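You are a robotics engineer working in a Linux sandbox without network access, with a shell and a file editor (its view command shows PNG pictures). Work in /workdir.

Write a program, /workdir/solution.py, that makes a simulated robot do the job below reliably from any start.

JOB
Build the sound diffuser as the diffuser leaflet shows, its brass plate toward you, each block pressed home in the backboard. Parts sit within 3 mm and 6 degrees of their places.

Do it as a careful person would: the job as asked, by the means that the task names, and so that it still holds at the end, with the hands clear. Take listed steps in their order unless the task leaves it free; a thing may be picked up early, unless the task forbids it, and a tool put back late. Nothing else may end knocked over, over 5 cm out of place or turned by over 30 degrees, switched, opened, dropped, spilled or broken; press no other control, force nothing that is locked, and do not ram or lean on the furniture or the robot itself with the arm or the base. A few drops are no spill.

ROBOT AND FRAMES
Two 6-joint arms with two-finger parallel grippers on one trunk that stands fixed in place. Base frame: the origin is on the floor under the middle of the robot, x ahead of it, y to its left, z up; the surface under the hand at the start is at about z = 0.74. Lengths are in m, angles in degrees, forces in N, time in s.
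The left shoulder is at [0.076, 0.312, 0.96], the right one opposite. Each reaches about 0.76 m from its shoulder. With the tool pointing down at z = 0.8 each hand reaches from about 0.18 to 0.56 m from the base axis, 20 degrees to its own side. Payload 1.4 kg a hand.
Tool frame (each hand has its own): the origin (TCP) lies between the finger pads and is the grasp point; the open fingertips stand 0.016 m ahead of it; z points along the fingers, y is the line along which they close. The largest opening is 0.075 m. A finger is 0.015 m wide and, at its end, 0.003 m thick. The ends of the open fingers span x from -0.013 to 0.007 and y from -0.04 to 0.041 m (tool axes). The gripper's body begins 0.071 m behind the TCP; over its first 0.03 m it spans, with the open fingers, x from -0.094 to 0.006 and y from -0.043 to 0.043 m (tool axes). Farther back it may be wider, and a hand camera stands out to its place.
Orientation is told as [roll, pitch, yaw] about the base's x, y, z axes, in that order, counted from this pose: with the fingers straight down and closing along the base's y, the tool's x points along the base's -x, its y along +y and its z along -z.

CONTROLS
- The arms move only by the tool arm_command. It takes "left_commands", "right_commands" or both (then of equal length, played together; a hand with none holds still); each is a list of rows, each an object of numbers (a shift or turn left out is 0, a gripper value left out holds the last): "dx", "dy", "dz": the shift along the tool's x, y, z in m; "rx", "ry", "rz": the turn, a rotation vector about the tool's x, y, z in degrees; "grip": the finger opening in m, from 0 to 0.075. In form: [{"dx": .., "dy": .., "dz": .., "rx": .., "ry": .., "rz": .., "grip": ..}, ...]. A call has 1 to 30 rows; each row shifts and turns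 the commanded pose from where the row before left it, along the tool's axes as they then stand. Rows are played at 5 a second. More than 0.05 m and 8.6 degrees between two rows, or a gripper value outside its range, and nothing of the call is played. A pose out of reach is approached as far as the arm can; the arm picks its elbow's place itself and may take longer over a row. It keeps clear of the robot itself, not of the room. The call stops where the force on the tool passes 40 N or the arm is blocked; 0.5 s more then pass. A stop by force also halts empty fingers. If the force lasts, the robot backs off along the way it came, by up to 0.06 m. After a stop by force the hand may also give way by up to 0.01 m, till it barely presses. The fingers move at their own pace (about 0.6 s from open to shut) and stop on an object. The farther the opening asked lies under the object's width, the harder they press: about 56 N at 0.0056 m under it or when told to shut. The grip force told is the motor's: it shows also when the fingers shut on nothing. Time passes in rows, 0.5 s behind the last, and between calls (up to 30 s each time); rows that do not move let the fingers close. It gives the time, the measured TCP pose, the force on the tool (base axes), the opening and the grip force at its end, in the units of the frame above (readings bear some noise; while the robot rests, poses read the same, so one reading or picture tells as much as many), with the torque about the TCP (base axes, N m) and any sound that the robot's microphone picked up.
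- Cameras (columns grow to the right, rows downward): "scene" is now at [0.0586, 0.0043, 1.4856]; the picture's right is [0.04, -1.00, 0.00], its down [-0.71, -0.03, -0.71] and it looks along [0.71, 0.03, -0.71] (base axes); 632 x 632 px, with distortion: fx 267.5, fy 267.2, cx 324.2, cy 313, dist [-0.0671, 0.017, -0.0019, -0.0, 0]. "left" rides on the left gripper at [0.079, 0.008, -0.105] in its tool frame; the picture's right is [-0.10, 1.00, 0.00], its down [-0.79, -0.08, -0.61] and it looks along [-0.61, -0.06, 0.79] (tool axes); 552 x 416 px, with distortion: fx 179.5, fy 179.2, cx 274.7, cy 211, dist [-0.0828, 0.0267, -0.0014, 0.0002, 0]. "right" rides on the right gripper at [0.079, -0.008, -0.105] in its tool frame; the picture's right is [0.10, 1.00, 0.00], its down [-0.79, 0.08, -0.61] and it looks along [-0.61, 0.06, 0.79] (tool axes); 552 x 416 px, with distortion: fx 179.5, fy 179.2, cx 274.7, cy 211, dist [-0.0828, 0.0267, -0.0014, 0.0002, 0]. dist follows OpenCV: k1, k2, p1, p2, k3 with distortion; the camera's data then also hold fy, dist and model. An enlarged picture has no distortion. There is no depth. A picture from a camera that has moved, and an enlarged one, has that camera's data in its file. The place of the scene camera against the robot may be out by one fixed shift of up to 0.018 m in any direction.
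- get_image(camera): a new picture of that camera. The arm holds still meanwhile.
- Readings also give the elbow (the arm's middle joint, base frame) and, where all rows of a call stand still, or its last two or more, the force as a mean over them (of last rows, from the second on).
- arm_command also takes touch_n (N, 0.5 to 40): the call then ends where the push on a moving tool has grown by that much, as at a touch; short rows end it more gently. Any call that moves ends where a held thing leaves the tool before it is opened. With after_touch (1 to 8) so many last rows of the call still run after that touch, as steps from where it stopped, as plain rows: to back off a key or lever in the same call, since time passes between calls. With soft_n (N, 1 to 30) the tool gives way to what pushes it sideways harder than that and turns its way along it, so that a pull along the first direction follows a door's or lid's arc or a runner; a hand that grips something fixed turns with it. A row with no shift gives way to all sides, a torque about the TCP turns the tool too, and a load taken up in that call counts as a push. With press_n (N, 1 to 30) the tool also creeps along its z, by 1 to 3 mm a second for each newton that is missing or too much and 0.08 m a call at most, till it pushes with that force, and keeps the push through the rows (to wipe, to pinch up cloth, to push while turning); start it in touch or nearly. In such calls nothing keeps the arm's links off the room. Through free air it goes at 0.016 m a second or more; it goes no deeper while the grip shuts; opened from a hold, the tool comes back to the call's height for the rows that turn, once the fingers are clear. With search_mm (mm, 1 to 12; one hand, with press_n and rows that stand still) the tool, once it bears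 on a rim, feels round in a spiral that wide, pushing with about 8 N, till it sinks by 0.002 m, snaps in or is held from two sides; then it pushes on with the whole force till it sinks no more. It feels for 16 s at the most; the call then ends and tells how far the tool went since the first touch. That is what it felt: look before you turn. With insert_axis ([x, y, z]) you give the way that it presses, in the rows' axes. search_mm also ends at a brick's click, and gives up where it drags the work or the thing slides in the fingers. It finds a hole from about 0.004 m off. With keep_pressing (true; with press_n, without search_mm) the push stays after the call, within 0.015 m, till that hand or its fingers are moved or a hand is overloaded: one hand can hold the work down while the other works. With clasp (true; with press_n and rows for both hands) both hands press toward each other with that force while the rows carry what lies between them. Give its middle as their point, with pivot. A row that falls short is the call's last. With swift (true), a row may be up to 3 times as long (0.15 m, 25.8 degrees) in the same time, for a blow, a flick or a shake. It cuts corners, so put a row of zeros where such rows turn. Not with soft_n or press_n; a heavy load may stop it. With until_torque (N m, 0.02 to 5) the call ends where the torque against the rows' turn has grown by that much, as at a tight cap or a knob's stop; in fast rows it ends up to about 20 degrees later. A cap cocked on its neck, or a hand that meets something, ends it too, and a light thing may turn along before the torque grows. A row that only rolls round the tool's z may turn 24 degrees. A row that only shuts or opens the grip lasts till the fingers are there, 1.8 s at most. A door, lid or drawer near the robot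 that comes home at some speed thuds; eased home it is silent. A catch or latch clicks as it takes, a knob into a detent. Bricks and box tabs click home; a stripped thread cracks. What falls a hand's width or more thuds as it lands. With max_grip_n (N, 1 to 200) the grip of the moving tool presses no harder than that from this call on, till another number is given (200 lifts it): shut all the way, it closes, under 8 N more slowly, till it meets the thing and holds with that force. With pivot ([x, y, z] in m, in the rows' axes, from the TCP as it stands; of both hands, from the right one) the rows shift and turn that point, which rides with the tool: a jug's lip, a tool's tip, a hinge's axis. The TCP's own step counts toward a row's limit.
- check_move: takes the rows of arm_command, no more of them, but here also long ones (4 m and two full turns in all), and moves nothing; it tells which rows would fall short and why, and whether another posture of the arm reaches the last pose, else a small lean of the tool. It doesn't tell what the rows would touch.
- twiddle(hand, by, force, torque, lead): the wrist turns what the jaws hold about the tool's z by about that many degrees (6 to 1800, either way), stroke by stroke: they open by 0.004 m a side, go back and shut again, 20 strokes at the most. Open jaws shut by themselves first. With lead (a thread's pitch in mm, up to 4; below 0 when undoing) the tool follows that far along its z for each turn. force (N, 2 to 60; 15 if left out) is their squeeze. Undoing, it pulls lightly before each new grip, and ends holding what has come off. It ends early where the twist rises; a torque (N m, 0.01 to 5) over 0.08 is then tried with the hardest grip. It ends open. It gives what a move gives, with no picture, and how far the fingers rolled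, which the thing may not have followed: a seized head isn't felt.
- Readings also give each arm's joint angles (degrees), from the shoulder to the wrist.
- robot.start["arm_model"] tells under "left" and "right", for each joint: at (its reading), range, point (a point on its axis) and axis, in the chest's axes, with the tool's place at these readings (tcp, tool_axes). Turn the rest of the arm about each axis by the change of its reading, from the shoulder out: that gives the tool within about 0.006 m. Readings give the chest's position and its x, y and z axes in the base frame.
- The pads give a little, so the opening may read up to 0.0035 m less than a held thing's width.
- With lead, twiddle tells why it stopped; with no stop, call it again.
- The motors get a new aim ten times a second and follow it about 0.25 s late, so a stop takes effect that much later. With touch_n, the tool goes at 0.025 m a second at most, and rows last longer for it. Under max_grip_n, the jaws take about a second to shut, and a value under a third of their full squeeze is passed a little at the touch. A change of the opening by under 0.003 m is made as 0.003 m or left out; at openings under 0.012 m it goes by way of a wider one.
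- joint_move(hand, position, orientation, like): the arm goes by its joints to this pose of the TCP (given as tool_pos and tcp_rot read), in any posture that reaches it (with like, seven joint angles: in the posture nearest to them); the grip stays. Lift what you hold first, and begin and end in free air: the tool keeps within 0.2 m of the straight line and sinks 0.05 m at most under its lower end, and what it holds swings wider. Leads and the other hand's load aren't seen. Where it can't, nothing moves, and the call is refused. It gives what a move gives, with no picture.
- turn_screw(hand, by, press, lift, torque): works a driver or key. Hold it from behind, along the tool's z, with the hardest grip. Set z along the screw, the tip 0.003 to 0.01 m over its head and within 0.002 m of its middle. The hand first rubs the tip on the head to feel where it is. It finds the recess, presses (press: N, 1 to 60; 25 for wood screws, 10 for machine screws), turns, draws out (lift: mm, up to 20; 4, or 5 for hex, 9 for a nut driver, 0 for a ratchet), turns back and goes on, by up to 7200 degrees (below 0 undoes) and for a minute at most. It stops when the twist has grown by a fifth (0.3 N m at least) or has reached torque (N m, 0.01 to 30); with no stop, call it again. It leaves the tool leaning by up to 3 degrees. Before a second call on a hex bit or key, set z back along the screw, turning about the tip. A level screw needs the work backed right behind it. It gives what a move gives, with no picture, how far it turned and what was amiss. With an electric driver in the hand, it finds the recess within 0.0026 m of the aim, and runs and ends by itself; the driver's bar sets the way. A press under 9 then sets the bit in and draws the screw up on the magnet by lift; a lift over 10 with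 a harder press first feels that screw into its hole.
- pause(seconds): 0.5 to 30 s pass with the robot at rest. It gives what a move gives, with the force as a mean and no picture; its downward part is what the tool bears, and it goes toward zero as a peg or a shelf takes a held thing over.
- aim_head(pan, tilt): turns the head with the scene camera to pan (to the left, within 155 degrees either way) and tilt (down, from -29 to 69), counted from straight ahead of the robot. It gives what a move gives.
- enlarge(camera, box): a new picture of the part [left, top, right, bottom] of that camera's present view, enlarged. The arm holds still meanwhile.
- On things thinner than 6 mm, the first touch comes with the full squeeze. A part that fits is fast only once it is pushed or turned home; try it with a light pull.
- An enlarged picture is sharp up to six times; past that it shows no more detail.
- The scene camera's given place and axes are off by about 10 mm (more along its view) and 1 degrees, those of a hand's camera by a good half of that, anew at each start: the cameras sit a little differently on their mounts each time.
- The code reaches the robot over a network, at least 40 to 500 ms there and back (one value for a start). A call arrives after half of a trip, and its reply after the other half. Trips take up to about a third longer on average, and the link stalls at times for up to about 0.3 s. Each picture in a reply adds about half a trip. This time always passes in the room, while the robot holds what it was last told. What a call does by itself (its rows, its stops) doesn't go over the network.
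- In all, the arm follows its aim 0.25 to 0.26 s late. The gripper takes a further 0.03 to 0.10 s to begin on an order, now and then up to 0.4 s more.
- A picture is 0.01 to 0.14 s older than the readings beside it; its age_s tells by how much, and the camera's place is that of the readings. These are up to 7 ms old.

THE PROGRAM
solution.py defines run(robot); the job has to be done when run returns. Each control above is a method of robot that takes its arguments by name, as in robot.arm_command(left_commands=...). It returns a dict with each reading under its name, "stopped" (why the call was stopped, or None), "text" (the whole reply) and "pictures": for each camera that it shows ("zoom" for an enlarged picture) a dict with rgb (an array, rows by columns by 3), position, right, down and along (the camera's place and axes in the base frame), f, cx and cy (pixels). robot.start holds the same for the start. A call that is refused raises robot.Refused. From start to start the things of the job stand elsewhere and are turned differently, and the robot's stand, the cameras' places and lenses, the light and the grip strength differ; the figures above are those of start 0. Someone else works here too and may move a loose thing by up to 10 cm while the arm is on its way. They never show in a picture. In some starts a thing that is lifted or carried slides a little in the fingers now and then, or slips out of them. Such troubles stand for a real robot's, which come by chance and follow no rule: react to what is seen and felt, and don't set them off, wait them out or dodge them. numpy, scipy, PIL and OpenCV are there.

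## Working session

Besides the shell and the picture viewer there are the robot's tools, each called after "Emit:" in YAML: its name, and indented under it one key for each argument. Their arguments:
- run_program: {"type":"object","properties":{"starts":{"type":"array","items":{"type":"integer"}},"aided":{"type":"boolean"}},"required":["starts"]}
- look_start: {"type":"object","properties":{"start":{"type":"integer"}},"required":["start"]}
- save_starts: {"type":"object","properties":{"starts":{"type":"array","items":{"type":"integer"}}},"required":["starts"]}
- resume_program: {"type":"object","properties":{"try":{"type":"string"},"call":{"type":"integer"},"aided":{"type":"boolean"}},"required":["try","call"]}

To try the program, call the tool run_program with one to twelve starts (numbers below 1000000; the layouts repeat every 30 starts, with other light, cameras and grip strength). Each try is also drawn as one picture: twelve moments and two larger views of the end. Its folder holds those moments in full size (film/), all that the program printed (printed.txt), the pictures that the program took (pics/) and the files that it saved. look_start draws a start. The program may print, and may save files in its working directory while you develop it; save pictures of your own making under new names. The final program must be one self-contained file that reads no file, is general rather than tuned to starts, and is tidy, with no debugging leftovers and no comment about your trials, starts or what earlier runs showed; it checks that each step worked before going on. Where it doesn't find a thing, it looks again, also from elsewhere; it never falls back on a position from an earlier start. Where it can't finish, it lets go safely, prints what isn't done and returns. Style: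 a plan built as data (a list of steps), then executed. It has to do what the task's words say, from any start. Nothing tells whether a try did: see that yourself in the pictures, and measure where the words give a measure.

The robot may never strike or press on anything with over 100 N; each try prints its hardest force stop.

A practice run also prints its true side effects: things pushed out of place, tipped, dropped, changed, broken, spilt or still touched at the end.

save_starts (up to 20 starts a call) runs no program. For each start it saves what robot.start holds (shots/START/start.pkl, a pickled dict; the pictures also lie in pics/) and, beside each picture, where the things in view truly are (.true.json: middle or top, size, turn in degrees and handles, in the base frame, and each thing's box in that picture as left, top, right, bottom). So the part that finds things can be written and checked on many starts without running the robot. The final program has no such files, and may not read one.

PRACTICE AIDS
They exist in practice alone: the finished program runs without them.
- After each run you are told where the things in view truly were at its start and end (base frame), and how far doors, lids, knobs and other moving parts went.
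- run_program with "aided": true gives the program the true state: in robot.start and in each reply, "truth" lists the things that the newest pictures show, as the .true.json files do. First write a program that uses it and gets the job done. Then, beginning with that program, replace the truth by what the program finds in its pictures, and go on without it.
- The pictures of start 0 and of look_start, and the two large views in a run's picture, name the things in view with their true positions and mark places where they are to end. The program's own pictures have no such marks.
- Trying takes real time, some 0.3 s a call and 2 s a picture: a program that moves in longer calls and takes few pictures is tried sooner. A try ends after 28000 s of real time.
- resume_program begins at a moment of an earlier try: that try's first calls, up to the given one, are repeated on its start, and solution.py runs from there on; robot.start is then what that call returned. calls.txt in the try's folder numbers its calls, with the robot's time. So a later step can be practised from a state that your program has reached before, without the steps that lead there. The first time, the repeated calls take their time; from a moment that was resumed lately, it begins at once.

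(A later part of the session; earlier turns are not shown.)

```bash
cd /workdir/dev; cat p7_b_planner.py p7_c_job.py
```

```text
# ---------------------------------------------------------------- choosing blocks, hands and grips

STANDING = [turn(np.radians(yaw) * Z) for yaw in range(0, 360, 30)]
LYING = [turn(yaw * Z) @ turn(pitch * Y) for yaw in (0, np.pi) for pitch in (-np.pi / 2, np.pi / 2)]
# What it costs to move a block that is in the way, or to lay one down before it can be stood up.
DETOUR = 8.0


@dataclass
class Take:
    """How an arm is to take a block: the block's pose with the chosen sides along y, and the tool's pose in that.

    The block goes to its socket, or else to a free spot on the table about as far to the left as near says.
    """
    arm: Arm
    block: Block
    pose: Pose
    grip: Pose
    cost: float
    opening: float = OPEN
    near: float = None

    @property
    def tool(self):
        return self.pose @ self.grip


@dataclass
class Place:
    """Where a block is to be let go, and how it will then rest."""
    release: Pose
    rest: Pose
    cost: float


def cheapest(options):
    return min(filter(None, options), key=lambda option: option.cost, default=None)


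class Planner:
    def __init__(self, scene, failures=None):
        self.scene, self.arms, self.failures = scene, scene.arms, [] if failures is None else failures

    def alone(self, block):
        return Planner(self.scene.with_only(block), self.failures)

    def failure_cost(self, tool):
        """What it costs that taking a block has failed before with the tool at about this pose."""
        return 10 * sum(np.linalg.norm(failed.twist_to(tool) / np.repeat([0.025, 0.25], 3)) < 1
                        for failed in self.failures)

    def way_is_open(self, arm, block, grip, start, goal):
        """Whether the arm can carry the block in that grip from the one pose to the other."""
        points = np.vstack([gripper_points(SIDE, arm.side), block_points(Block(block.kind, grip.inverse()))])
        way = route(start @ grip, goal @ grip, points, Relief(self.scene.obstacles(block), CLEAR + 0.005))
        return np.isfinite(arm.strain(way)).all()

    # ------------------------------------------------------------ to the socket

    def take_for(self, kind, cell):
        """The way to take a standing block for the cell, such that the other cells of this kind can be served too."""
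        scene, board = self.scene, self.scene.board
        cells = [other for other, wanted in scene.design.items() if wanted == kind and other not in board.seated]
        blocks = [block for block in scene.loose if block.kind == kind and block.standing]
        blocks = [block for block in blocks if board.bears(block)][:1] or blocks
        if not blocks or overlaps(Block(kind, board.seat(cell)), scene.obstacles(without=blocks[0])):
            return None
        grips, grip_costs = top_grips(kind)
        room = Room(scene.obstacles(without=blocks[0] if len(blocks) == 1 else None))
        place = np.array([room.costs(arm, kind, [(board.seat(other), grip) for other in cells for grip in grips])
                          for arm in self.arms]).reshape(2, len(cells), 1, 1, len(grips))
        pick = np.zeros((2, 1, len(blocks), 4, len(grips)))
        for k, block in enumerate(blocks):
            room = Room(scene.obstacles(without=block))
            pairs = list(itertools.product([quarter_turns(block.pose, count) for count in range(4)], grips))
            extra = [4 * pose.yaw ** 2 + self.failure_cost(pose @ grip) for pose, grip in pairs]
            for a, arm in enumerate(self.arms):
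                pick[a, 0, k] = (room.costs(arm, kind, pairs) + extra).reshape(4, -1)
        costs = place + pick + grip_costs
        rows, columns = linear_sum_assignment(np.minimum(costs.min(axis=(0, 3, 4)), 100))
        matched = np.arange(len(blocks)) == dict(zip(rows, columns)).get(cells.index(cell))
        own = costs[:, cells.index(cell)]
        for flat in np.argsort(own + 50 * ~matched[:, None, None], axis=None)[:np.isfinite(own).sum()]:
            a, k, count, g = np.unravel_index(flat, own.shape)
            pose = quarter_turns(blocks[k].pose, count)
            if self.way_is_open(self.arms[a], blocks[k], grips[g], pose, board.seat(cell)):
                return Take(self.arms[a], blocks[k], pose, grips[g], own[a, k, count, g])
        return None

    def grip_serves(self, arm, cell):
        """Whether the block, as it now lies in the fingers, can be brought home in the cell."""
        grip = arm.held.pose.inverse()
        tool = self.scene.board.seat(cell) @ grip
        return (arm.held.kind == self.scene.design[cell] and not arm.held.doubted and slant(tool) < MOST_SLANT + 4
                and grip.p[2] < arm.held.height + 0.008 and arm.reaches([tool, tool.shifted(0.04 * Z)])
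                and Relief(self.scene.obstacles(), -0.002).lift(tool.apply(gripper_points(SIDE, arm.side))) <= 0)

    # ------------------------------------------------------------ to the table

    def takes(self, block, near):
        """The ways to take a block, however it lies.

        Where the hand cannot be turned square to the block, it comes askew and wide open, and shutting turns the block.
        """
        room, others = Room(self.scene.obstacles()), self.scene.obstacles(without=block)
        grips = list(zip(*side_grips(block.kind)))
        for skew, opening, extra in ((0, OPEN + 0.004, 0), (0, WIDE_OPEN, 1.5), (20, WIDE_OPEN, 9), (-20, WIDE_OPEN, 9)):
            options = []
            for count, (grip, cost) in itertools.product(range(4), grips):
                pose = quarter_turns(block.pose, count)
                tool = (pose @ grip).nudged(np.radians([0, 0, 0, 0, 0, skew]))
                if slant(tool) < MOST_SLANT and not (skew and overlaps(Block(block.kind, tool @ grip.inverse()), others)):
                    options.append((pose, pose.inverse() @ tool, cost + extra + awkwardness(tool) + self.failure_cost(tool)))
            for arm in self.arms:
                costs = room.costs(arm, block.kind, [option[:2] for option in options], opening)
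                yield from (Take(arm, block, pose, grip, cost + more, opening, near)
                            for (pose, grip, cost), more in zip(options, costs) if np.isfinite(more))

    def ways_down(self, arm, tool, held, ways):
        """Those of the ways to rest that a block in this hold can be let go in, with all their costs but the spot's."""
        points, grip = gripper_points(OPEN + 0.008, arm.side), held.inverse()
        return [Place(release, rest, cost + awkwardness(there) + 0.5 * np.sum(tool.twist_to(there)[3:] ** 2))
                for rest, release, cost in ways for there in [release @ grip]
                if slant(there) < MOST_SLANT + 20 and there.p[2] + (points @ there.R[2]).min() > 0.003]

    def best_place(self, arm, block, tool, held, ways, near):
        """The best place for a block in that hold among the free spots of the table in front of the tray."""
        others = [box for other in self.scene.loose if other is not block for box in other.boxes()]
        spots = [spot for spot in self.scene.tray.pose.apply(grid((0, 0.5), 0.06) - [TRAY[0] / 2 + 0.06, 0, TRAY[2]])
                 if abs(spot[1]) < 0.47 and all(box.distance(spot + 0.02 * Z) > 0.05 for box in others)]
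        places = sorted((Place(way.release.shifted(spot), way.rest.shifted(spot), way.cost + 12 * abs(spot[1] - near))
                         for way in self.ways_down(arm, tool, held, ways) for spot in spots),
                        key=lambda place: place.cost)[:200]
        costs = Room(self.scene.obstacles(without=block)).costs(
            arm, block.kind, [(place.release, held.inverse()) for place in places], OPEN + 0.008)
        costs += [place.cost for place in places]
        for k in np.argsort(costs)[:min(np.isfinite(costs).sum(), 6)]:
            if self.way_is_open(arm, block, held.inverse(), tool @ held, places[k].release):
                return Place(places[k].release, places[k].rest, costs[k])
        return None

    def place_for(self, arm, near):
        """Where to put the held block: standing if that can be done, else lying, else just as it is held."""
        block, as_held = arm.load(), [attitude @ arm.load().pose.R for attitude in STANDING]
        for attitudes in (STANDING, LYING, as_held):
            place = self.best_place(arm, block, arm.tool, arm.held.pose, ways_to_rest(block.kind, attitudes), near)
            if place:
                return place
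        raise Trouble(f"there is no place to put the {block.name} down")

    def take_to_move(self, block, near):
        """The way to take the block so as to stand it up in the open, or to lay it where that can be done next."""
        takes, best = list(self.takes(block, near)), None
        for attitudes, extra in ((STANDING, 0), (LYING, DETOUR))[:1 if block.standing or block.put_down else 2]:
            ways = list(ways_to_rest(block.kind, attitudes))
            holds = [(take, squared_up(take.grip.inverse())) for take in sorted(takes, key=lambda take: take.cost)[:150]]
            bounds = [take.cost + extra + min([way.cost for way in self.ways_down(take.arm, take.tool, held, ways)],
                                              default=np.inf) for take, held in holds]
            for k in np.argsort(bounds)[:20]:
                take, held = holds[k]
                if bounds[k] + 1 >= (best.cost if best else np.inf):
                    break
                place = self.best_place(take.arm, block, take.tool, held, ways, near)
                best = cheapest([best, place and replace(take, cost=take.cost + extra + place.cost)])
        return best

    # ------------------------------------------------------------ what comes first

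    def hindrances(self, take, *poses):
        """The loose blocks that would be in the open hand's way with the taken block at any of the poses."""
        points = np.vstack([(pose @ take.grip).apply(gripper_points(take.opening, take.arm.side)) for pose in poses])
        return [block for block in self.scene.loose
                if block is not take.block and Relief(block.boxes(), 0.003).lift(points) > 0]

    def take_to_clear(self, block, near=None, depth=2):
        """The way to move the block to the table, by default well out of the way; or first one that hems it in."""
        near = np.copysign(0.45, block.pose.p[1]) if near is None else near
        take = self.take_to_move(block, near)
        free = self.alone(block).take_to_move(block, near) if depth else None
        if free and not (take and take.cost < free.cost + DETOUR):
            first = cheapest(self.take_to_clear(other, None, depth - 1) for other in self.hindrances(free, free.pose))
            return cheapest([take, first])
        return take

    def next_take(self, kind, cell):
        """The block to take next: one for the cell, unless something has to be set right or out of the way first."""
        board, loose = self.scene.board, self.scene.loose
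        wanted, seat = [block for block in loose if block.kind == kind], board.seat(cell)
        for block in loose:
            if not block.standing if block in wanted else board.bears(block):
                first = self.take_to_clear(block, seat.p[1] if block in wanted else None)
                if first:
                    return first
        take, firsts = self.take_for(kind, cell), []
        for block in [take.block] if take else [block for block in wanted if block.standing]:
            free = self.alone(block).take_for(kind, cell)
            if take and not (free and take.cost > free.cost + DETOUR):
                return take
            firsts += [self.take_to_clear(other) for other in self.hindrances(free, free.pose, seat)] if free else []
            firsts += [] if block.put_down else [self.take_to_clear(block, seat.p[1])]
        return cheapest(firsts + [take])


# ---------------------------------------------------------------- the job

TRIES = 12
STIR = np.array([[-3, 0, -5], [0, 3, -5], [3, 0, -5], [0, -3, -5], [-3, 0, -5], [0, 0, -3.0]])
PRESS_FORCES = (20, 25, 30)


class Job:
    def __init__(self, robot):
        self.link = Link(robot)
        self.arms, self.scene = self.link.arms, Scene(self.link)
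        self.planner = Planner(self.scene)
        self.pressed = Counter()

    @property
    def board(self):
        return self.scene.board

    # ------------------------------------------------------------ moving and looking about

    def travel(self, arm, goal, grip=None):
        """Takes the tool over everything to a pose above the goal, by the highest of the routes that it reaches."""
        points = gripper_points(round(max(arm.gap, grip or 0), 3), arm.side)
        if arm.held:
            points = np.vstack([points, block_points(arm.held)])
        relief = Relief(self.scene.obstacles(), CLEAR)
        for lowest, step in ((OVER_ALL, 0.04), (0.0, 0.025))[bool(arm.held):]:
            poses = route(arm.tool, goal, points, relief, lowest)
            if arm.reaches(poses[1:]) and np.isfinite(arm.strain(poses[-1:])).all():
                break
        if not arm.reaches(poses[-1:]):
            raise Trouble(f"the {arm.hand} hand has no way to {goal.p.round(3)}")
        if poses[0].p[2] > arm.tool.p[2] + 0.004:
            arm.move(poses[0], step=0.025, rests=0)
        arm.forget_sighting()
        arm.move(*poses[1:], step=step, grip=grip)

    def park(self, arm):
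        goal = leaning([0.30, 0.40 * arm.side, 1.0], 25)
        if np.linalg.norm(arm.tool.p - goal.p) > 0.03:
            self.travel(arm, goal)

    def park_other(self, arm):
        self.park(self.arms[arm is self.arms[0]])

    def clear_view(self):
        for arm in sorted(self.arms, key=lambda arm: abs(arm.tool.p[1])):
            self.park(arm)

    def calibrate(self, arm):
        """Finds how the camera sits on the hand and what the hand's readings are off by."""
        front = self.scene.tray.pose.p[0] - TRAY[0] / 2
        for back, aside in ((0.15, 0.22), (0.18, 0.28), (0.2, 0.16)):
            self.travel(arm, leaning([front - back, aside * arm.side, OVER_ALL], 0), grip=0.075)
            arm.mount = arm.given_mount
            mount = mount_from_fingertips(arm.view(TIP_BOX), arm.gap)
            if mount:
                arm.mount = mount
                self.travel(arm, leaning([front - 0.05, self.board.pose.p[1] + 0.17 * arm.side, OVER_ALL + 0.03], 10))
                self.scene.look(arm, target=self.board, wide=True)
                return self.park(arm)
        raise Trouble(f"the {arm.hand} fingertips were not found in the hand's picture")

    def search_by_hand(self):
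        """Looks with the hands' cameras, behind the backboard and beside it, for blocks that the head does not see."""
        for arm in self.arms:
            for ahead, aside, tilt, yaw in ((-0.02, 0.27, 15, -55), (-0.1, 0.3, 5, 0)):
                if self.scene.lacking() and not arm.held:
                    position = self.board.pose.apply([ahead, aside * arm.side, 0.19])
                    self.travel(arm, leaning(position, tilt, np.radians(yaw) * arm.side))
                    self.scene.find_loose([self.scene.look(arm)])
            self.park(arm)

    # ------------------------------------------------------------ taking a block and letting it go

    def hover(self, take):
        """Brings the open hand over the block; gives how far above the grip its fingertips are just clear of it."""
        clear = take.block.corners()[:, 2].max() - take.tool.p[2] + 0.026
        self.park_other(take.arm)
        self.travel(take.arm, take.tool.shifted((clear + 0.022) * Z), grip=take.opening)
        return clear

    def pick(self, take):
        arm, block, grip = take.arm, take.block, take.grip
        block.pose = take.pose
        self.planner.failures.append(take.tool)
        for height, step in ((self.hover(take), 0.02), (0.001, 0.01)):
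            self.scene.look(arm, target=block)
            arm.move((block.pose @ grip).shifted(height * Z), step=step)
        for _ in range(3):
            miss = arm.tool.p - (block.pose @ grip).p
            if abs(miss[2] - 0.0005) < 0.003 and np.abs(miss).max() < 0.004:
                break
            arm.move(block.pose @ grip, step=0.006)
        if np.linalg.norm(arm.tool.p - (block.pose @ grip).p) < 0.008:
            arm.set_grip(0.0)
        if not arm.grips_block:
            block.doubted = True
            raise Trouble(f"the fingers did not get hold of the {block.name}")
        self.planner.failures.pop()
        self.scene.loose.remove(block)
        arm.held, self.link.snapped = Block(block.kind, squared_up(arm.tool.inverse() @ block.pose)), False

    def release(self, arm, opening=OPEN):
        arm.held = None
        arm.set_grip(opening)

    def put_down(self, arm, near):
        """Puts the held block on a free spot of the table. If it has turned in the fingers, the place is chosen anew."""
        self.park_other(arm)
        for _ in range(3):
            place, before = self.planner.place_for(arm, near), arm.held.pose
            self.travel(arm, (place.release @ before.inverse()).shifted(0.025 * Z))
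            self.scene.check_load(arm, arm.view())
            if np.all(np.abs(before.twist_to(arm.held.pose)) < np.repeat([0.004, np.radians(3)], 3)):
                break
        tool = place.release @ arm.held.pose.inverse()
        arm.move(tool.shifted(0.01 * Z), step=0.01)
        arm.move(tool.shifted(-0.003 * Z), step=0.004, free=False)
        block = Block(arm.held.kind, place.rest)
        block.put_down = True
        self.scene.loose.append(block)
        self.release(arm, OPEN + 0.008)

    def fetch(self, kind, cell):
        """Gives the arm that holds a block for the cell. First it sets right what has fallen or is in the way."""
        for arm in self.arms:
            if arm.held and self.planner.grip_serves(arm, cell):
                return arm
            if arm.held:
                self.put_down(arm, self.board.seat(cell).p[1] if arm.held.kind == kind else 0.45 * arm.side)
        for _ in range(2 * TRIES):
            take = self.planner.next_take(kind, cell)
            if not take:
                break
            if not take.block.examined:
                self.hover(take)
                self.scene.examine(take.arm, take.block)
                continue
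            self.pick(take)
            if take.near is None:
                return take.arm
            self.put_down(take.arm, take.near)
        raise Trouble(f"no hand can bring a {kind} block to its socket")

    # ------------------------------------------------------------ seating a block

    def gates(self, cell):
        """The heights over the seat at which the block must be well aligned, each with the best offset there.

        These are the tops of the neighbours, and last the socket's rim. A push of the leaning tool drives the block
        outward, so the tenon is brought down on the near side of its socket.
        """
        tops = {}
        for step in ((1, 0), (-1, 0), (0, 1), (0, -1)):
            other = (cell[0] + step[0], cell[1] + step[1])
            if other in self.board.seated:
                tops[step] = HEIGHTS[self.board.seated[other]]
        gates = [(top, 0.0012 * sum(np.r_[step, 0] for step in tops if tops[step] >= top) - 0.0005 * X)
                 for top in sorted(set(tops.values()), reverse=True)]
        return gates + [(TENON, -0.0013 * X)]

    def off_seat(self, arm, cell):
        return self.board.seat(cell).inverse().apply(arm.load().pose.p)

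    def lower(self, arm, cell):
        """Brings the held block down between its neighbours until its tenon is in the socket."""
        def tool_for(offset):
            return self.board.seat(cell) @ Pose(np.eye(3), offset) @ arm.held.pose.inverse()

        if np.all(np.abs(self.off_seat(arm, cell)) < 0.005):
            return
        gates = self.gates(cell)
        self.park_other(arm)
        self.travel(arm, tool_for((gates[0][0] + 0.02) * Z))
        for _ in range(12 + 4 * len(gates)):
            if self.link.snapped:
                return
            self.scene.look(arm, target=self.board)
            here = self.off_seat(arm, cell)
            ahead = [(top, aside) for top, aside in gates if here[2] > top - 0.005]
            if not ahead:
                return
            if not self.planner.grip_serves(arm, cell):
                raise Trouble(f"the {arm.held.name} has slid too far in the fingers")
            top, aside = ahead[0]
            if here[2] > top + 0.035:
                arm.move(tool_for(aside + (top + 0.022) * Z), step=0.015)
            elif here[2] > top + 0.010:
                arm.move(tool_for(aside + (top + 0.005) * Z), step=0.01)
            elif here[2] < top + 0.0015 or np.abs(here - aside)[:2].max() > 0.003:
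                arm.move(arm.tool.shifted((top + 0.014 - here[2]) * Z), step=0.01)
                arm.move(tool_for(aside + (top + 0.005) * Z), step=0.008)
            else:
                arm.move(tool_for(aside + (top - 0.008) * Z), step=0.004, free=False)
                if top == TENON and self.off_seat(arm, cell)[2] > top - 0.005:
                    arm.push(arm.load().pose.p, *STIR)
        raise Trouble(f"the {arm.held.name} did not go into its socket")

    def press(self, arm):
        """Pushes the block down, a little harder each time, until it is heard to snap home."""
        way = 0.12 * unit((arm.tool.p - arm.kinematics.points[0]) * [1, 1, 0]) - Z
        for force in PRESS_FORCES:
            arm.push(arm.load().pose.p, *np.outer([force, force, force, 4], way), step=0.022, rests=0)
            if self.link.snapped:
                break
        arm.relax()

    def seat(self, kind, cell):
        """Seats a block. One that gives no snap is let go, found anew and pressed again; then it must be home."""
        if cell in self.board.seated:
            return
        arm = self.fetch(kind, cell)
        try:
            self.lower(arm, cell)
            self.press(arm)
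            self.pressed[cell] += 1
        finally:
            if (self.link.snapped or self.pressed[cell] > 2) and np.abs(self.off_seat(arm, cell)[:2]).max() < 0.012:
                self.board.seated[cell] = kind
                self.release(arm)
        if arm.held:
            self.scene.loose.append(arm.load())
            self.scene.loose[-1].doubted = True
            self.release(arm)
            raise Trouble(f"the {kind} block did not snap home")

    # ------------------------------------------------------------ working through a plan

    def let_go_of_strays(self):
        """Opens each hand that has no proper hold of a block."""
        for arm in self.arms:
            if not (arm.held and arm.grips_block) and (arm.gap < OPEN - 0.003 or arm.reading("finger_force") > 5):
                self.release(arm, np.clip(arm.gap + 0.012, OPEN, 0.075))

    def regroup(self):
        """After a trouble: draws back and looks at everything again."""
        self.let_go_of_strays()
        self.clear_view()
        if self.board:
            self.scene.survey()
            self.search_by_hand()

    def give_up(self):
        """Puts down what the hands hold and moves them clear, as far as that can be done."""
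        for _ in range(3):
            try:
                self.let_go_of_strays()
                for arm in self.arms:
                    if arm.held:
                        self.put_down(arm, arm.tool.p[1])
                return self.clear_view()
            except Trouble as trouble:
                print(f"Let go: {trouble}")

    def work_through(self, steps):
        """Does the steps in their order, each until it works; gives those that are left undone."""
        for index, step in enumerate(steps):
            for attempt in range(TRIES):
                try:
                    if attempt:
                        self.regroup()
                    step.action(*step.arguments)
                    break
                except Trouble as trouble:
                    print(f"{step.name}: {trouble}")
            else:
                return steps[index:]
        return []


@dataclass
class Step:
    name: str
    action: object
    arguments: tuple = ()


def preparation(job):
    return [Step("Move the hands out of view", job.clear_view),
            Step("Read the leaflet", job.scene.read_leaflet),
            Step("Find the backboard and the blocks", job.scene.survey),
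            *(Step(f"Calibrate the {arm.hand} hand", job.calibrate, (arm,)) for arm in job.arms),
            Step("Look for hidden blocks", job.search_by_hand)]


def assembly(job):
    """The leaflet's steps: kind by kind from the shortest up, and within a kind from the back row forward."""
    design = job.scene.design
    return [*(Step(f"Seat the {kind} block of row {cell[0] + 1}, column {cell[1] + 1}", job.seat, (kind, cell))
              for kind in HEIGHTS for cell in sorted(design) if design[cell] == kind),
            Step("Move the hands clear", job.clear_view),
            Step("Check the diffuser", job.scene.check_diffuser)]


def run(robot):
    job = Job(robot)
    undone = job.work_through(preparation(job))
    undone = undone + assembly(job) if undone else job.work_through(assembly(job))
    if undone:
        job.give_up()
        print("Not done:", "; ".join(step.name for step in undone))
    else:
        print("The diffuser is built.")
```

```bash
cd /workdir/dev; cat p2_fit.py p3_hand_vision.py
```

```text
# ---------------------------------------------------------------- fitting solids to pictures

def sample(image, pixels):
    """The image's values at the pixels, an array of shape (n, m, 2)."""
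    pixels = np.asarray(pixels, np.float32)
    return cv2.remap(image, pixels[..., 0], pixels[..., 1], cv2.INTER_LINEAR, borderMode=cv2.BORDER_CONSTANT)


def camera_pose(picture):
    axes = np.c_[picture["right"], picture["down"], picture["along"]]
    return Pose(Rotation.from_matrix(axes).as_matrix(), np.array(picture["position"], float))


class View:
    """An enlarged (undistorted) picture. The camera rides on the rig, whose pose a fit may correct."""

    def __init__(self, picture, rig, mount, spacing=9.0):
        self.rgb = np.asarray(picture["rgb"], np.float32)
        self.f, self.centre = picture["f"], np.array([picture["cx"], picture["cy"]])
        self.size = np.array(self.rgb.shape[1::-1])
        self.rig, self.mount, self.spacing = rig, mount, spacing
        smooth = cv2.GaussianBlur(self.rgb, (0, 0), 1.0)
        level = 8 * (cv2.GaussianBlur(self.rgb.mean(axis=2), (0, 0), 6.0) + 20)[..., None]
        self.gx = cv2.Sobel(smooth, cv2.CV_32F, 1, 0) / level
        self.gy = cv2.Sobel(smooth, cv2.CV_32F, 0, 1) / level
        self.maps = {}

    @property
    def camera(self):
        return self.rig @ self.mount

    def project(self, points, camera=None):
        camera = camera or self.camera
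        local = (points - camera.p) @ camera.R
        return self.centre + self.f * local[..., :2] / np.maximum(local[..., 2:], 1e-3)

    def ground_point(self, pixels, heights):
        """Where the lines of sight through the pixels come down to the heights."""
        rays = (pixels - self.centre) / self.f @ self.camera.R.T[:2] + self.camera.R[:, 2]
        return self.camera.p + rays * ((heights - self.camera.p[2]) / np.minimum(rays[..., 2], -0.01))[..., None]

    def holds(self, pixels, margin=3):
        return np.all((pixels > margin) & (pixels < self.size - 1 - margin), axis=-1)

    def colours(self, points):
        return sample(self.rgb, self.project(points).reshape(-1, points.shape[-2], 2)).reshape(points.shape)

    def edge_maps(self, blur):
        """How strongly edges of each of eight directions stand out near each pixel."""
        if blur not in self.maps:
            layers = []
            for angle in np.arange(8) * np.pi / 8:
                across = cv2.GaussianBlur(self.gx * np.float32(np.cos(angle)) + self.gy * np.float32(np.sin(angle)),
                                          (0, 0), 1.0)
                along = self.gy * np.float32(np.cos(angle)) - self.gx * np.float32(np.sin(angle))
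                power = np.linalg.norm(across, axis=2) - 1.5 * np.linalg.norm(along, axis=2)
                layers.append(cv2.GaussianBlur(edge_strength(power), (0, 0), blur))
            self.maps[blur] = np.array(layers)
        return self.maps[blur]

    def edge_support(self, pixels, normals, blur):
        """Mean edge strength under each set of model pixels."""
        bins = np.round(np.arctan2(normals[..., 1], normals[..., 0]) * 8 / np.pi).astype(int) % 8
        spots = np.clip(np.round(pixels), 0, self.size - 1).astype(int)
        return (self.edge_maps(blur)[bins, spots[..., 1], spots[..., 0]] * self.holds(pixels, 0)).mean(axis=-1)


def edge_strength(gradient):
    square = np.maximum(gradient, 0) ** 2
    return square / (square + 0.045 ** 2)


def hidden(eye, points, solids):
    """Which points lie behind or inside any of the convex solids, seen from the eye."""
    rays = points - eye
    reach = 1 - 0.0015 / np.linalg.norm(rays, axis=1)
    result = np.zeros(len(points), bool)
    for planes in solids:
        rate = rays @ planes[:, :3].T
        cross = -(planes[:, :3] @ eye + planes[:, 3]) / np.where(np.abs(rate) < 1e-9, 1e-9, rate)
        enter = np.where(rate < -1e-9, cross, 0).max(axis=1)
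        leave = np.where(rate >= -1e-9, cross, np.inf).min(axis=1)
        result |= (enter < leave - 1e-4) & (enter < reach)
    return result


def edge_points(view, body, solids):
    """Points on the body's edges that the camera sees: rows of (point, direction, darker side), in its own axes."""
    edges = body.visible_edges()
    camera = view.camera
    sight = body.pose.inverse().apply(camera.p) - (edges[:, 0] + edges[:, 1]) / 2
    sight /= np.linalg.norm(sight, axis=1, keepdims=True)
    facing = np.maximum((sight * edges[:, 2]).sum(axis=1), (sight * edges[:, 3]).sum(axis=1))
    edges = edges[facing > 0.04]
    ends = view.project(body.pose.apply(edges[:, :2]))
    counts = np.clip(np.linalg.norm(ends[:, 1] - ends[:, 0], axis=1) / view.spacing, 1, 40).astype(int)
    edges = np.repeat(edges, counts, axis=0)
    share = np.concatenate([(np.arange(n) + 0.75) / (n + 0.5) for n in counts] + [[]])[:, None]
    span = edges[:, 1] - edges[:, 0]
    points = np.stack([edges[:, 0] + share * span, span / np.linalg.norm(span, axis=1, keepdims=True),
                       edges[:, 4]], axis=1)
    world = body.pose.apply(points[:, 0])
    keep = view.holds(view.project(world)) & ((world - camera.p) @ camera.R[:, 2] > 0.02)
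    return points[keep][~hidden(camera.p, world[keep], solids)]


def projected_edges(view, pose, points):
    """World points, pixels, unit normals in the picture, and the sign of the brightness step along each normal."""
    world = pose.apply(points[:, 0])
    pixels = view.project(world)
    along = view.project(world + 1e-4 * points[:, 1] @ pose.R.T) - pixels
    normals = along[:, ::-1] * [-1, 1] / (np.linalg.norm(along, axis=1, keepdims=True) + 1e-12)
    darker = view.project(world + 1e-4 * points[:, 2] @ pose.R.T) - pixels
    return world, pixels, normals, -np.sign(np.round((darker * normals).sum(axis=1), 6))


def find_edges(view, pixels, normals, signs, width):
    """For each model pixel: how far along its normal the picture's edge lies, and how sure that is (0 to 1)."""
    reach = int(2.5 * width) + 2
    steps = np.arange(-reach, reach + 1.0)
    gradient = 0
    for aside in (-3, 0, 3):
        spots = (pixels + aside * normals[:, ::-1] * [1, -1])[:, None] + steps[:, None] * normals[:, None]
        gradient = gradient + (sample(view.gx, spots) * normals[:, :1, None]
                               + sample(view.gy, spots) * normals[:, 1:, None]) / 3
    power = np.linalg.norm(gradient, axis=2) * (gradient.sum(axis=2) * signs[:, None] >= 0)
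    before, here, after = power[:, :-2], power[:, 1:-1], power[:, 2:]
    offsets = steps[1:-1] + np.clip(0.5 * (after - before) / np.maximum(2 * here - before - after, 1e-9), -1, 1)
    weights = ((here > before) & (here >= after)) * edge_strength(here) * np.exp(-0.5 * (offsets / width) ** 2)
    sharpened = weights ** 2
    return (sharpened * offsets).sum(axis=1) / (sharpened.sum(axis=1) + 1e-12), weights.max(axis=1)


def spread(shift, lift, lean, yaw):
    """Prior spreads of a twist: sideways and upward (m), leaning and about the vertical (degrees)."""
    return np.diag(np.r_[shift, shift, lift, np.radians([lean, lean, yaw])])


FIXED = np.zeros((6, 6))


def fit(view, rig_freedom, movers, solids, widths):
    """Moves the rig and the bodies so that their edges fall on those of the picture.

    movers lists (body, freedom). A freedom is a matrix whose columns are the twists of one standard deviation;
    solids() gives all that hides edges. Returns for each body the count of points seen and their support (0 to 1).
    """
    count = 6 * (1 + len(movers))
    state = np.zeros(count)
    rig, starts = view.rig, [body.pose for body, _ in movers]
    for index, width in enumerate(widths):
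        if index % 3 == 0:
            hiding = solids()
            points = [edge_points(view, body, hiding) for body, _ in movers]
            owner = np.repeat(np.arange(len(movers)), [len(some) for some in points])
        if len(owner) == 0:
            return [(0, 0.0)] * len(movers)
        parts = [projected_edges(view, body.pose, some) for (body, _), some in zip(movers, points)]
        world, pixels, normals, signs = (np.concatenate(column) for column in zip(*parts))
        offsets, weights = find_edges(view, pixels, normals, signs, width)
        camera = view.camera
        depth = (world - camera.p) @ camera.R[:, 2]
        slope = np.c_[view.f * normals, -((pixels - view.centre) * normals).sum(axis=1)] / depth[:, None]
        slope = slope @ camera.R.T
        jacobian = np.zeros((len(owner), count))
        jacobian[:, :6] = -np.c_[slope, np.cross(world - view.rig.p, slope)] @ rig_freedom
        for k, (body, freedom) in enumerate(movers):
            own = owner == k
            jacobian[own, 6 * k + 6:6 * k + 12] = np.c_[slope[own], np.cross(world[own] - body.pose.p,
                                                                               slope[own])] @ freedom
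        weighted = jacobian.T * weights / max(width, 1.5) ** 2
        state += np.linalg.solve(weighted @ jacobian + np.eye(count), weighted @ offsets - state)
        view.rig = rig.nudged(rig_freedom @ state[:6])
        for k, (body, freedom) in enumerate(movers):
            body.pose = starts[k].nudged(freedom @ state[6 * k + 6:6 * k + 12])
    return [(int((owner == k).sum()), float(weights[owner == k].sum() / max((owner == k).sum(), 1)))
            for k in range(len(movers))]


def narrowing(width):
    """Search widths (pixels) from the given one down to the finest."""
    return [w for w in (14, 12, 10, 8, 8, 6, 6, 4, 4, 3, 3, 2, 2, 2, 1.5, 1.5, 1.5) if w <= width]


def solids_of(bodies):
    return [box.planes() for body in bodies for box in body.boxes()]


def support_of(results):
    """The support of all the points of a fit together."""
    return sum(count * support for count, support in results) / max(sum(count for count, _ in results), 1)


def grid(reach, step):
    """Level shifts as far as the reach along x and along y."""
    x, y = (np.arange(-int(far / step), int(far / step) + 1) * step for far in np.broadcast_to(reach, 2))
    return np.stack(np.broadcast_arrays(x[:, None], y, 0.0), axis=-1).reshape(-1, 3)


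def shift_support(view, body, solids, shifts, blur):
    """How well the picture's edges agree with the body's for each of the shifts."""
    points = edge_points(view, body, solids_of([body]) + solids)
    if len(points) == 0:
        return np.zeros(len(shifts))
    world, _, normals, _ = projected_edges(view, body.pose, points[::len(points) // 110 + 1])
    return np.concatenate([view.edge_support(view.project(world + some[:, None]), normals, blur)
                           for some in np.array_split(shifts, len(shifts) // 2000 + 1)])


def pose_search(view, body, solids, poses, shifts, blur=2.0):
    """Tries the body in each pose with each shift, and leaves it where the picture's edges agree best."""
    supports = []
    for body.pose in poses:
        supports.append(shift_support(view, body, solids, shifts, blur))
    pose, shift = np.unravel_index(np.argmax(supports), np.shape(supports))
    body.pose = poses[pose].shifted(shifts[shift])

# ---------------------------------------------------------------- the gripper as its own camera sees it

def gripper_parts(gap):
    """The fingers and the body in the tool's axes, each as sections (z, low x, low y, high x, high y) along z."""
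    inner = gap / 2 - 0.001
    finger = np.array([[0.017, -0.010, inner, 0.007, inner + 0.005], [-0.044, -0.080, inner, 0.008, inner + 0.02],
                       [-0.052, -0.096, inner, 0.008, inner + 0.026], [-0.083, -0.096, inner, 0.008, inner + 0.028]])
    body = np.array([[-0.07, -0.095, -0.044, 0.008, 0.044], [-0.2, -0.095, -0.044, 0.008, 0.044]])
    return [finger, finger[:, [0, 1, 4, 3, 2]] * [1, 1, -1, 1, -1], body]


def gripper_solids(tool, gap):
    hulls = [np.vstack([box_corners([x0, y0, z], [x1, y1, z]) for z, x0, y0, x1, y1 in part])
             for part in gripper_parts(gap)]
    return [placed_planes(hull_planes(hull), tool) for hull in hulls]


def fingertip(gap, side):
    """The corner of the fingertip that stands highest in the hand's picture."""
    return np.array([0.005, side * (gap / 2 + 0.0016), 0.015])


def mount_from_fingertips(view, gap):
    """The camera's true place on the tool, from where the open fingertips show against the bare table."""
    mount = view.mount
    grey = cv2.GaussianBlur(view.rgb.max(axis=2), (0, 0), 1.0)
    tips = np.array([fingertip(gap, side) for side in (-1, 1)])
    seen, reach = [], int(0.12 * view.f)
    for u, v in view.project(tips, mount).astype(int):
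        left, top = max(u - reach, 0), max(v - reach, 0)
        window = grey[top:v + reach, left:u + reach]
        finger, table = np.percentile(window, 3), np.median(window[:5])
        dark = (window < 0.65 * finger + 0.35 * table).astype(np.uint8)
        dark = cv2.morphologyEx(dark, cv2.MORPH_OPEN, np.ones((9, 3)))
        count, labels, stats, _ = cv2.connectedComponentsWithStats(dark)
        if count < 2 or table < finger + 40:
            return None
        rows, columns = np.nonzero(labels == 1 + stats[1:, cv2.CC_STAT_AREA].argmax())
        if rows.min() == 0 or np.ptp(columns[rows <= rows.min() + 5]) > 0.035 * view.f:
            return None
        seen.append([left + columns[rows <= rows.min() + 5].mean(), top + rows.min()])
    freedom, state = spread(0.008, 0.008, 0.6, 0.6), np.zeros(6)

    def miss(at):
        return (view.project(tips, mount.nudged(freedom @ at)) - seen).ravel()

    for _ in range(5):
        slope = np.array([(miss(state + 1e-3 * e) - miss(state)) / 1e-3 for e in np.eye(6)]).T
        state -= np.linalg.solve(slope.T @ slope + np.eye(6), slope.T @ miss(state) + state)
    return mount.nudged(freedom @ state) if np.abs(state).max() < 4 else None


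def swing_search(view, bodies, solids, reach, rolls):
    """The likeliest few rig poses among those that turn the camera by up to reach degrees and roll it."""
    parts = [projected_edges(view, body.pose, edge_points(view, body, solids)) for body in bodies]
    world, _, normals, _ = (np.concatenate(column) for column in zip(*parts))
    if len(world) < 10:
        return [view.rig]
    every = len(world) // 220 + 1
    camera, step = view.camera, 3.0 / view.f
    rays = (world[::every] - camera.p) @ camera.R
    line = np.arange(-int(np.radians(reach) / step), int(np.radians(reach) / step) + 1) * step
    swings = np.array([(a, b, np.radians(c)) for c in rolls for a in line for b in line])
    support = []
    for some in np.array_split(swings, len(rolls)):
        local = rays @ turn(some)
        support.append(view.edge_support(view.centre + view.f * local[..., :2] / local[..., 2:], normals[::every], 2.5))
    support, rigs = np.concatenate(support), []
    for _ in range(3):
        best = swings[support.argmax()]
        rigs.append(Pose(camera.R @ turn(best), camera.p) @ view.mount.inverse())
        support[np.linalg.norm((swings - best)[:, :2], axis=1) < 3.5 * step] = -1
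    return rigs


def look_nearby(view, block, solids):
    """Moves the block to where the picture shows it, if that is close by; gives the count of points and their support."""
    start = block.pose
    pose_search(view, block, solids(), [start.nudged(np.radians([0, 0, 0, 0, 0, yaw])) for yaw in range(-12, 13, 4)],
                grid(0.0091, 0.0015))
    (count, support), = fit(view, FIXED, [(block, spread(0.002, 0, 0, 3))], solids, narrowing(4))
    if count < 10 or support < 0.55:
        block.pose, support = start, 0.0
    return count, support


def slip_freedom(tool, block):
    """How a held block may lie otherwise than thought: it can slide between the pads and swing about their axis."""
    turns = tool.R * np.radians([0.7, 3, 0.7])
    return np.block([[tool.R * [0.003, 0.001, 0.003], np.cross(turns.T, block.pose.p - tool.p).T],
                     [np.zeros((3, 3)), turns]])


def locate_held(view, held, solids):
    """Where the picture shows the block in the hand (in the tool's axes), and how well its edges agree there."""
    tool, results = view.rig, []
    unmoved, slid = Block(held.kind, tool @ held.pose), Block(held.kind, IDENTITY)
    swings = [tool @ Pose(turn(np.radians(swing) * Y), np.zeros(3)) @ held.pose for swing in range(-28, 29, 4)]
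    pose_search(view, slid, solids, swings, grid(0.0141, 0.002) @ tool.R.T[[0, 2, 1]], blur=2.5)
    for block, bonus in ((unmoved, 0.06), (slid, 0)):
        (_, support), = fit(view, FIXED, [(block, slip_freedom(tool, block))],
                            lambda: solids + solids_of([block]), narrowing(10 if bonus else 4))
        results.append((support + bonus, support, block))
    _, support, block = max(results, key=lambda result: result[0])
    return tool.inverse() @ block.pose, support
```

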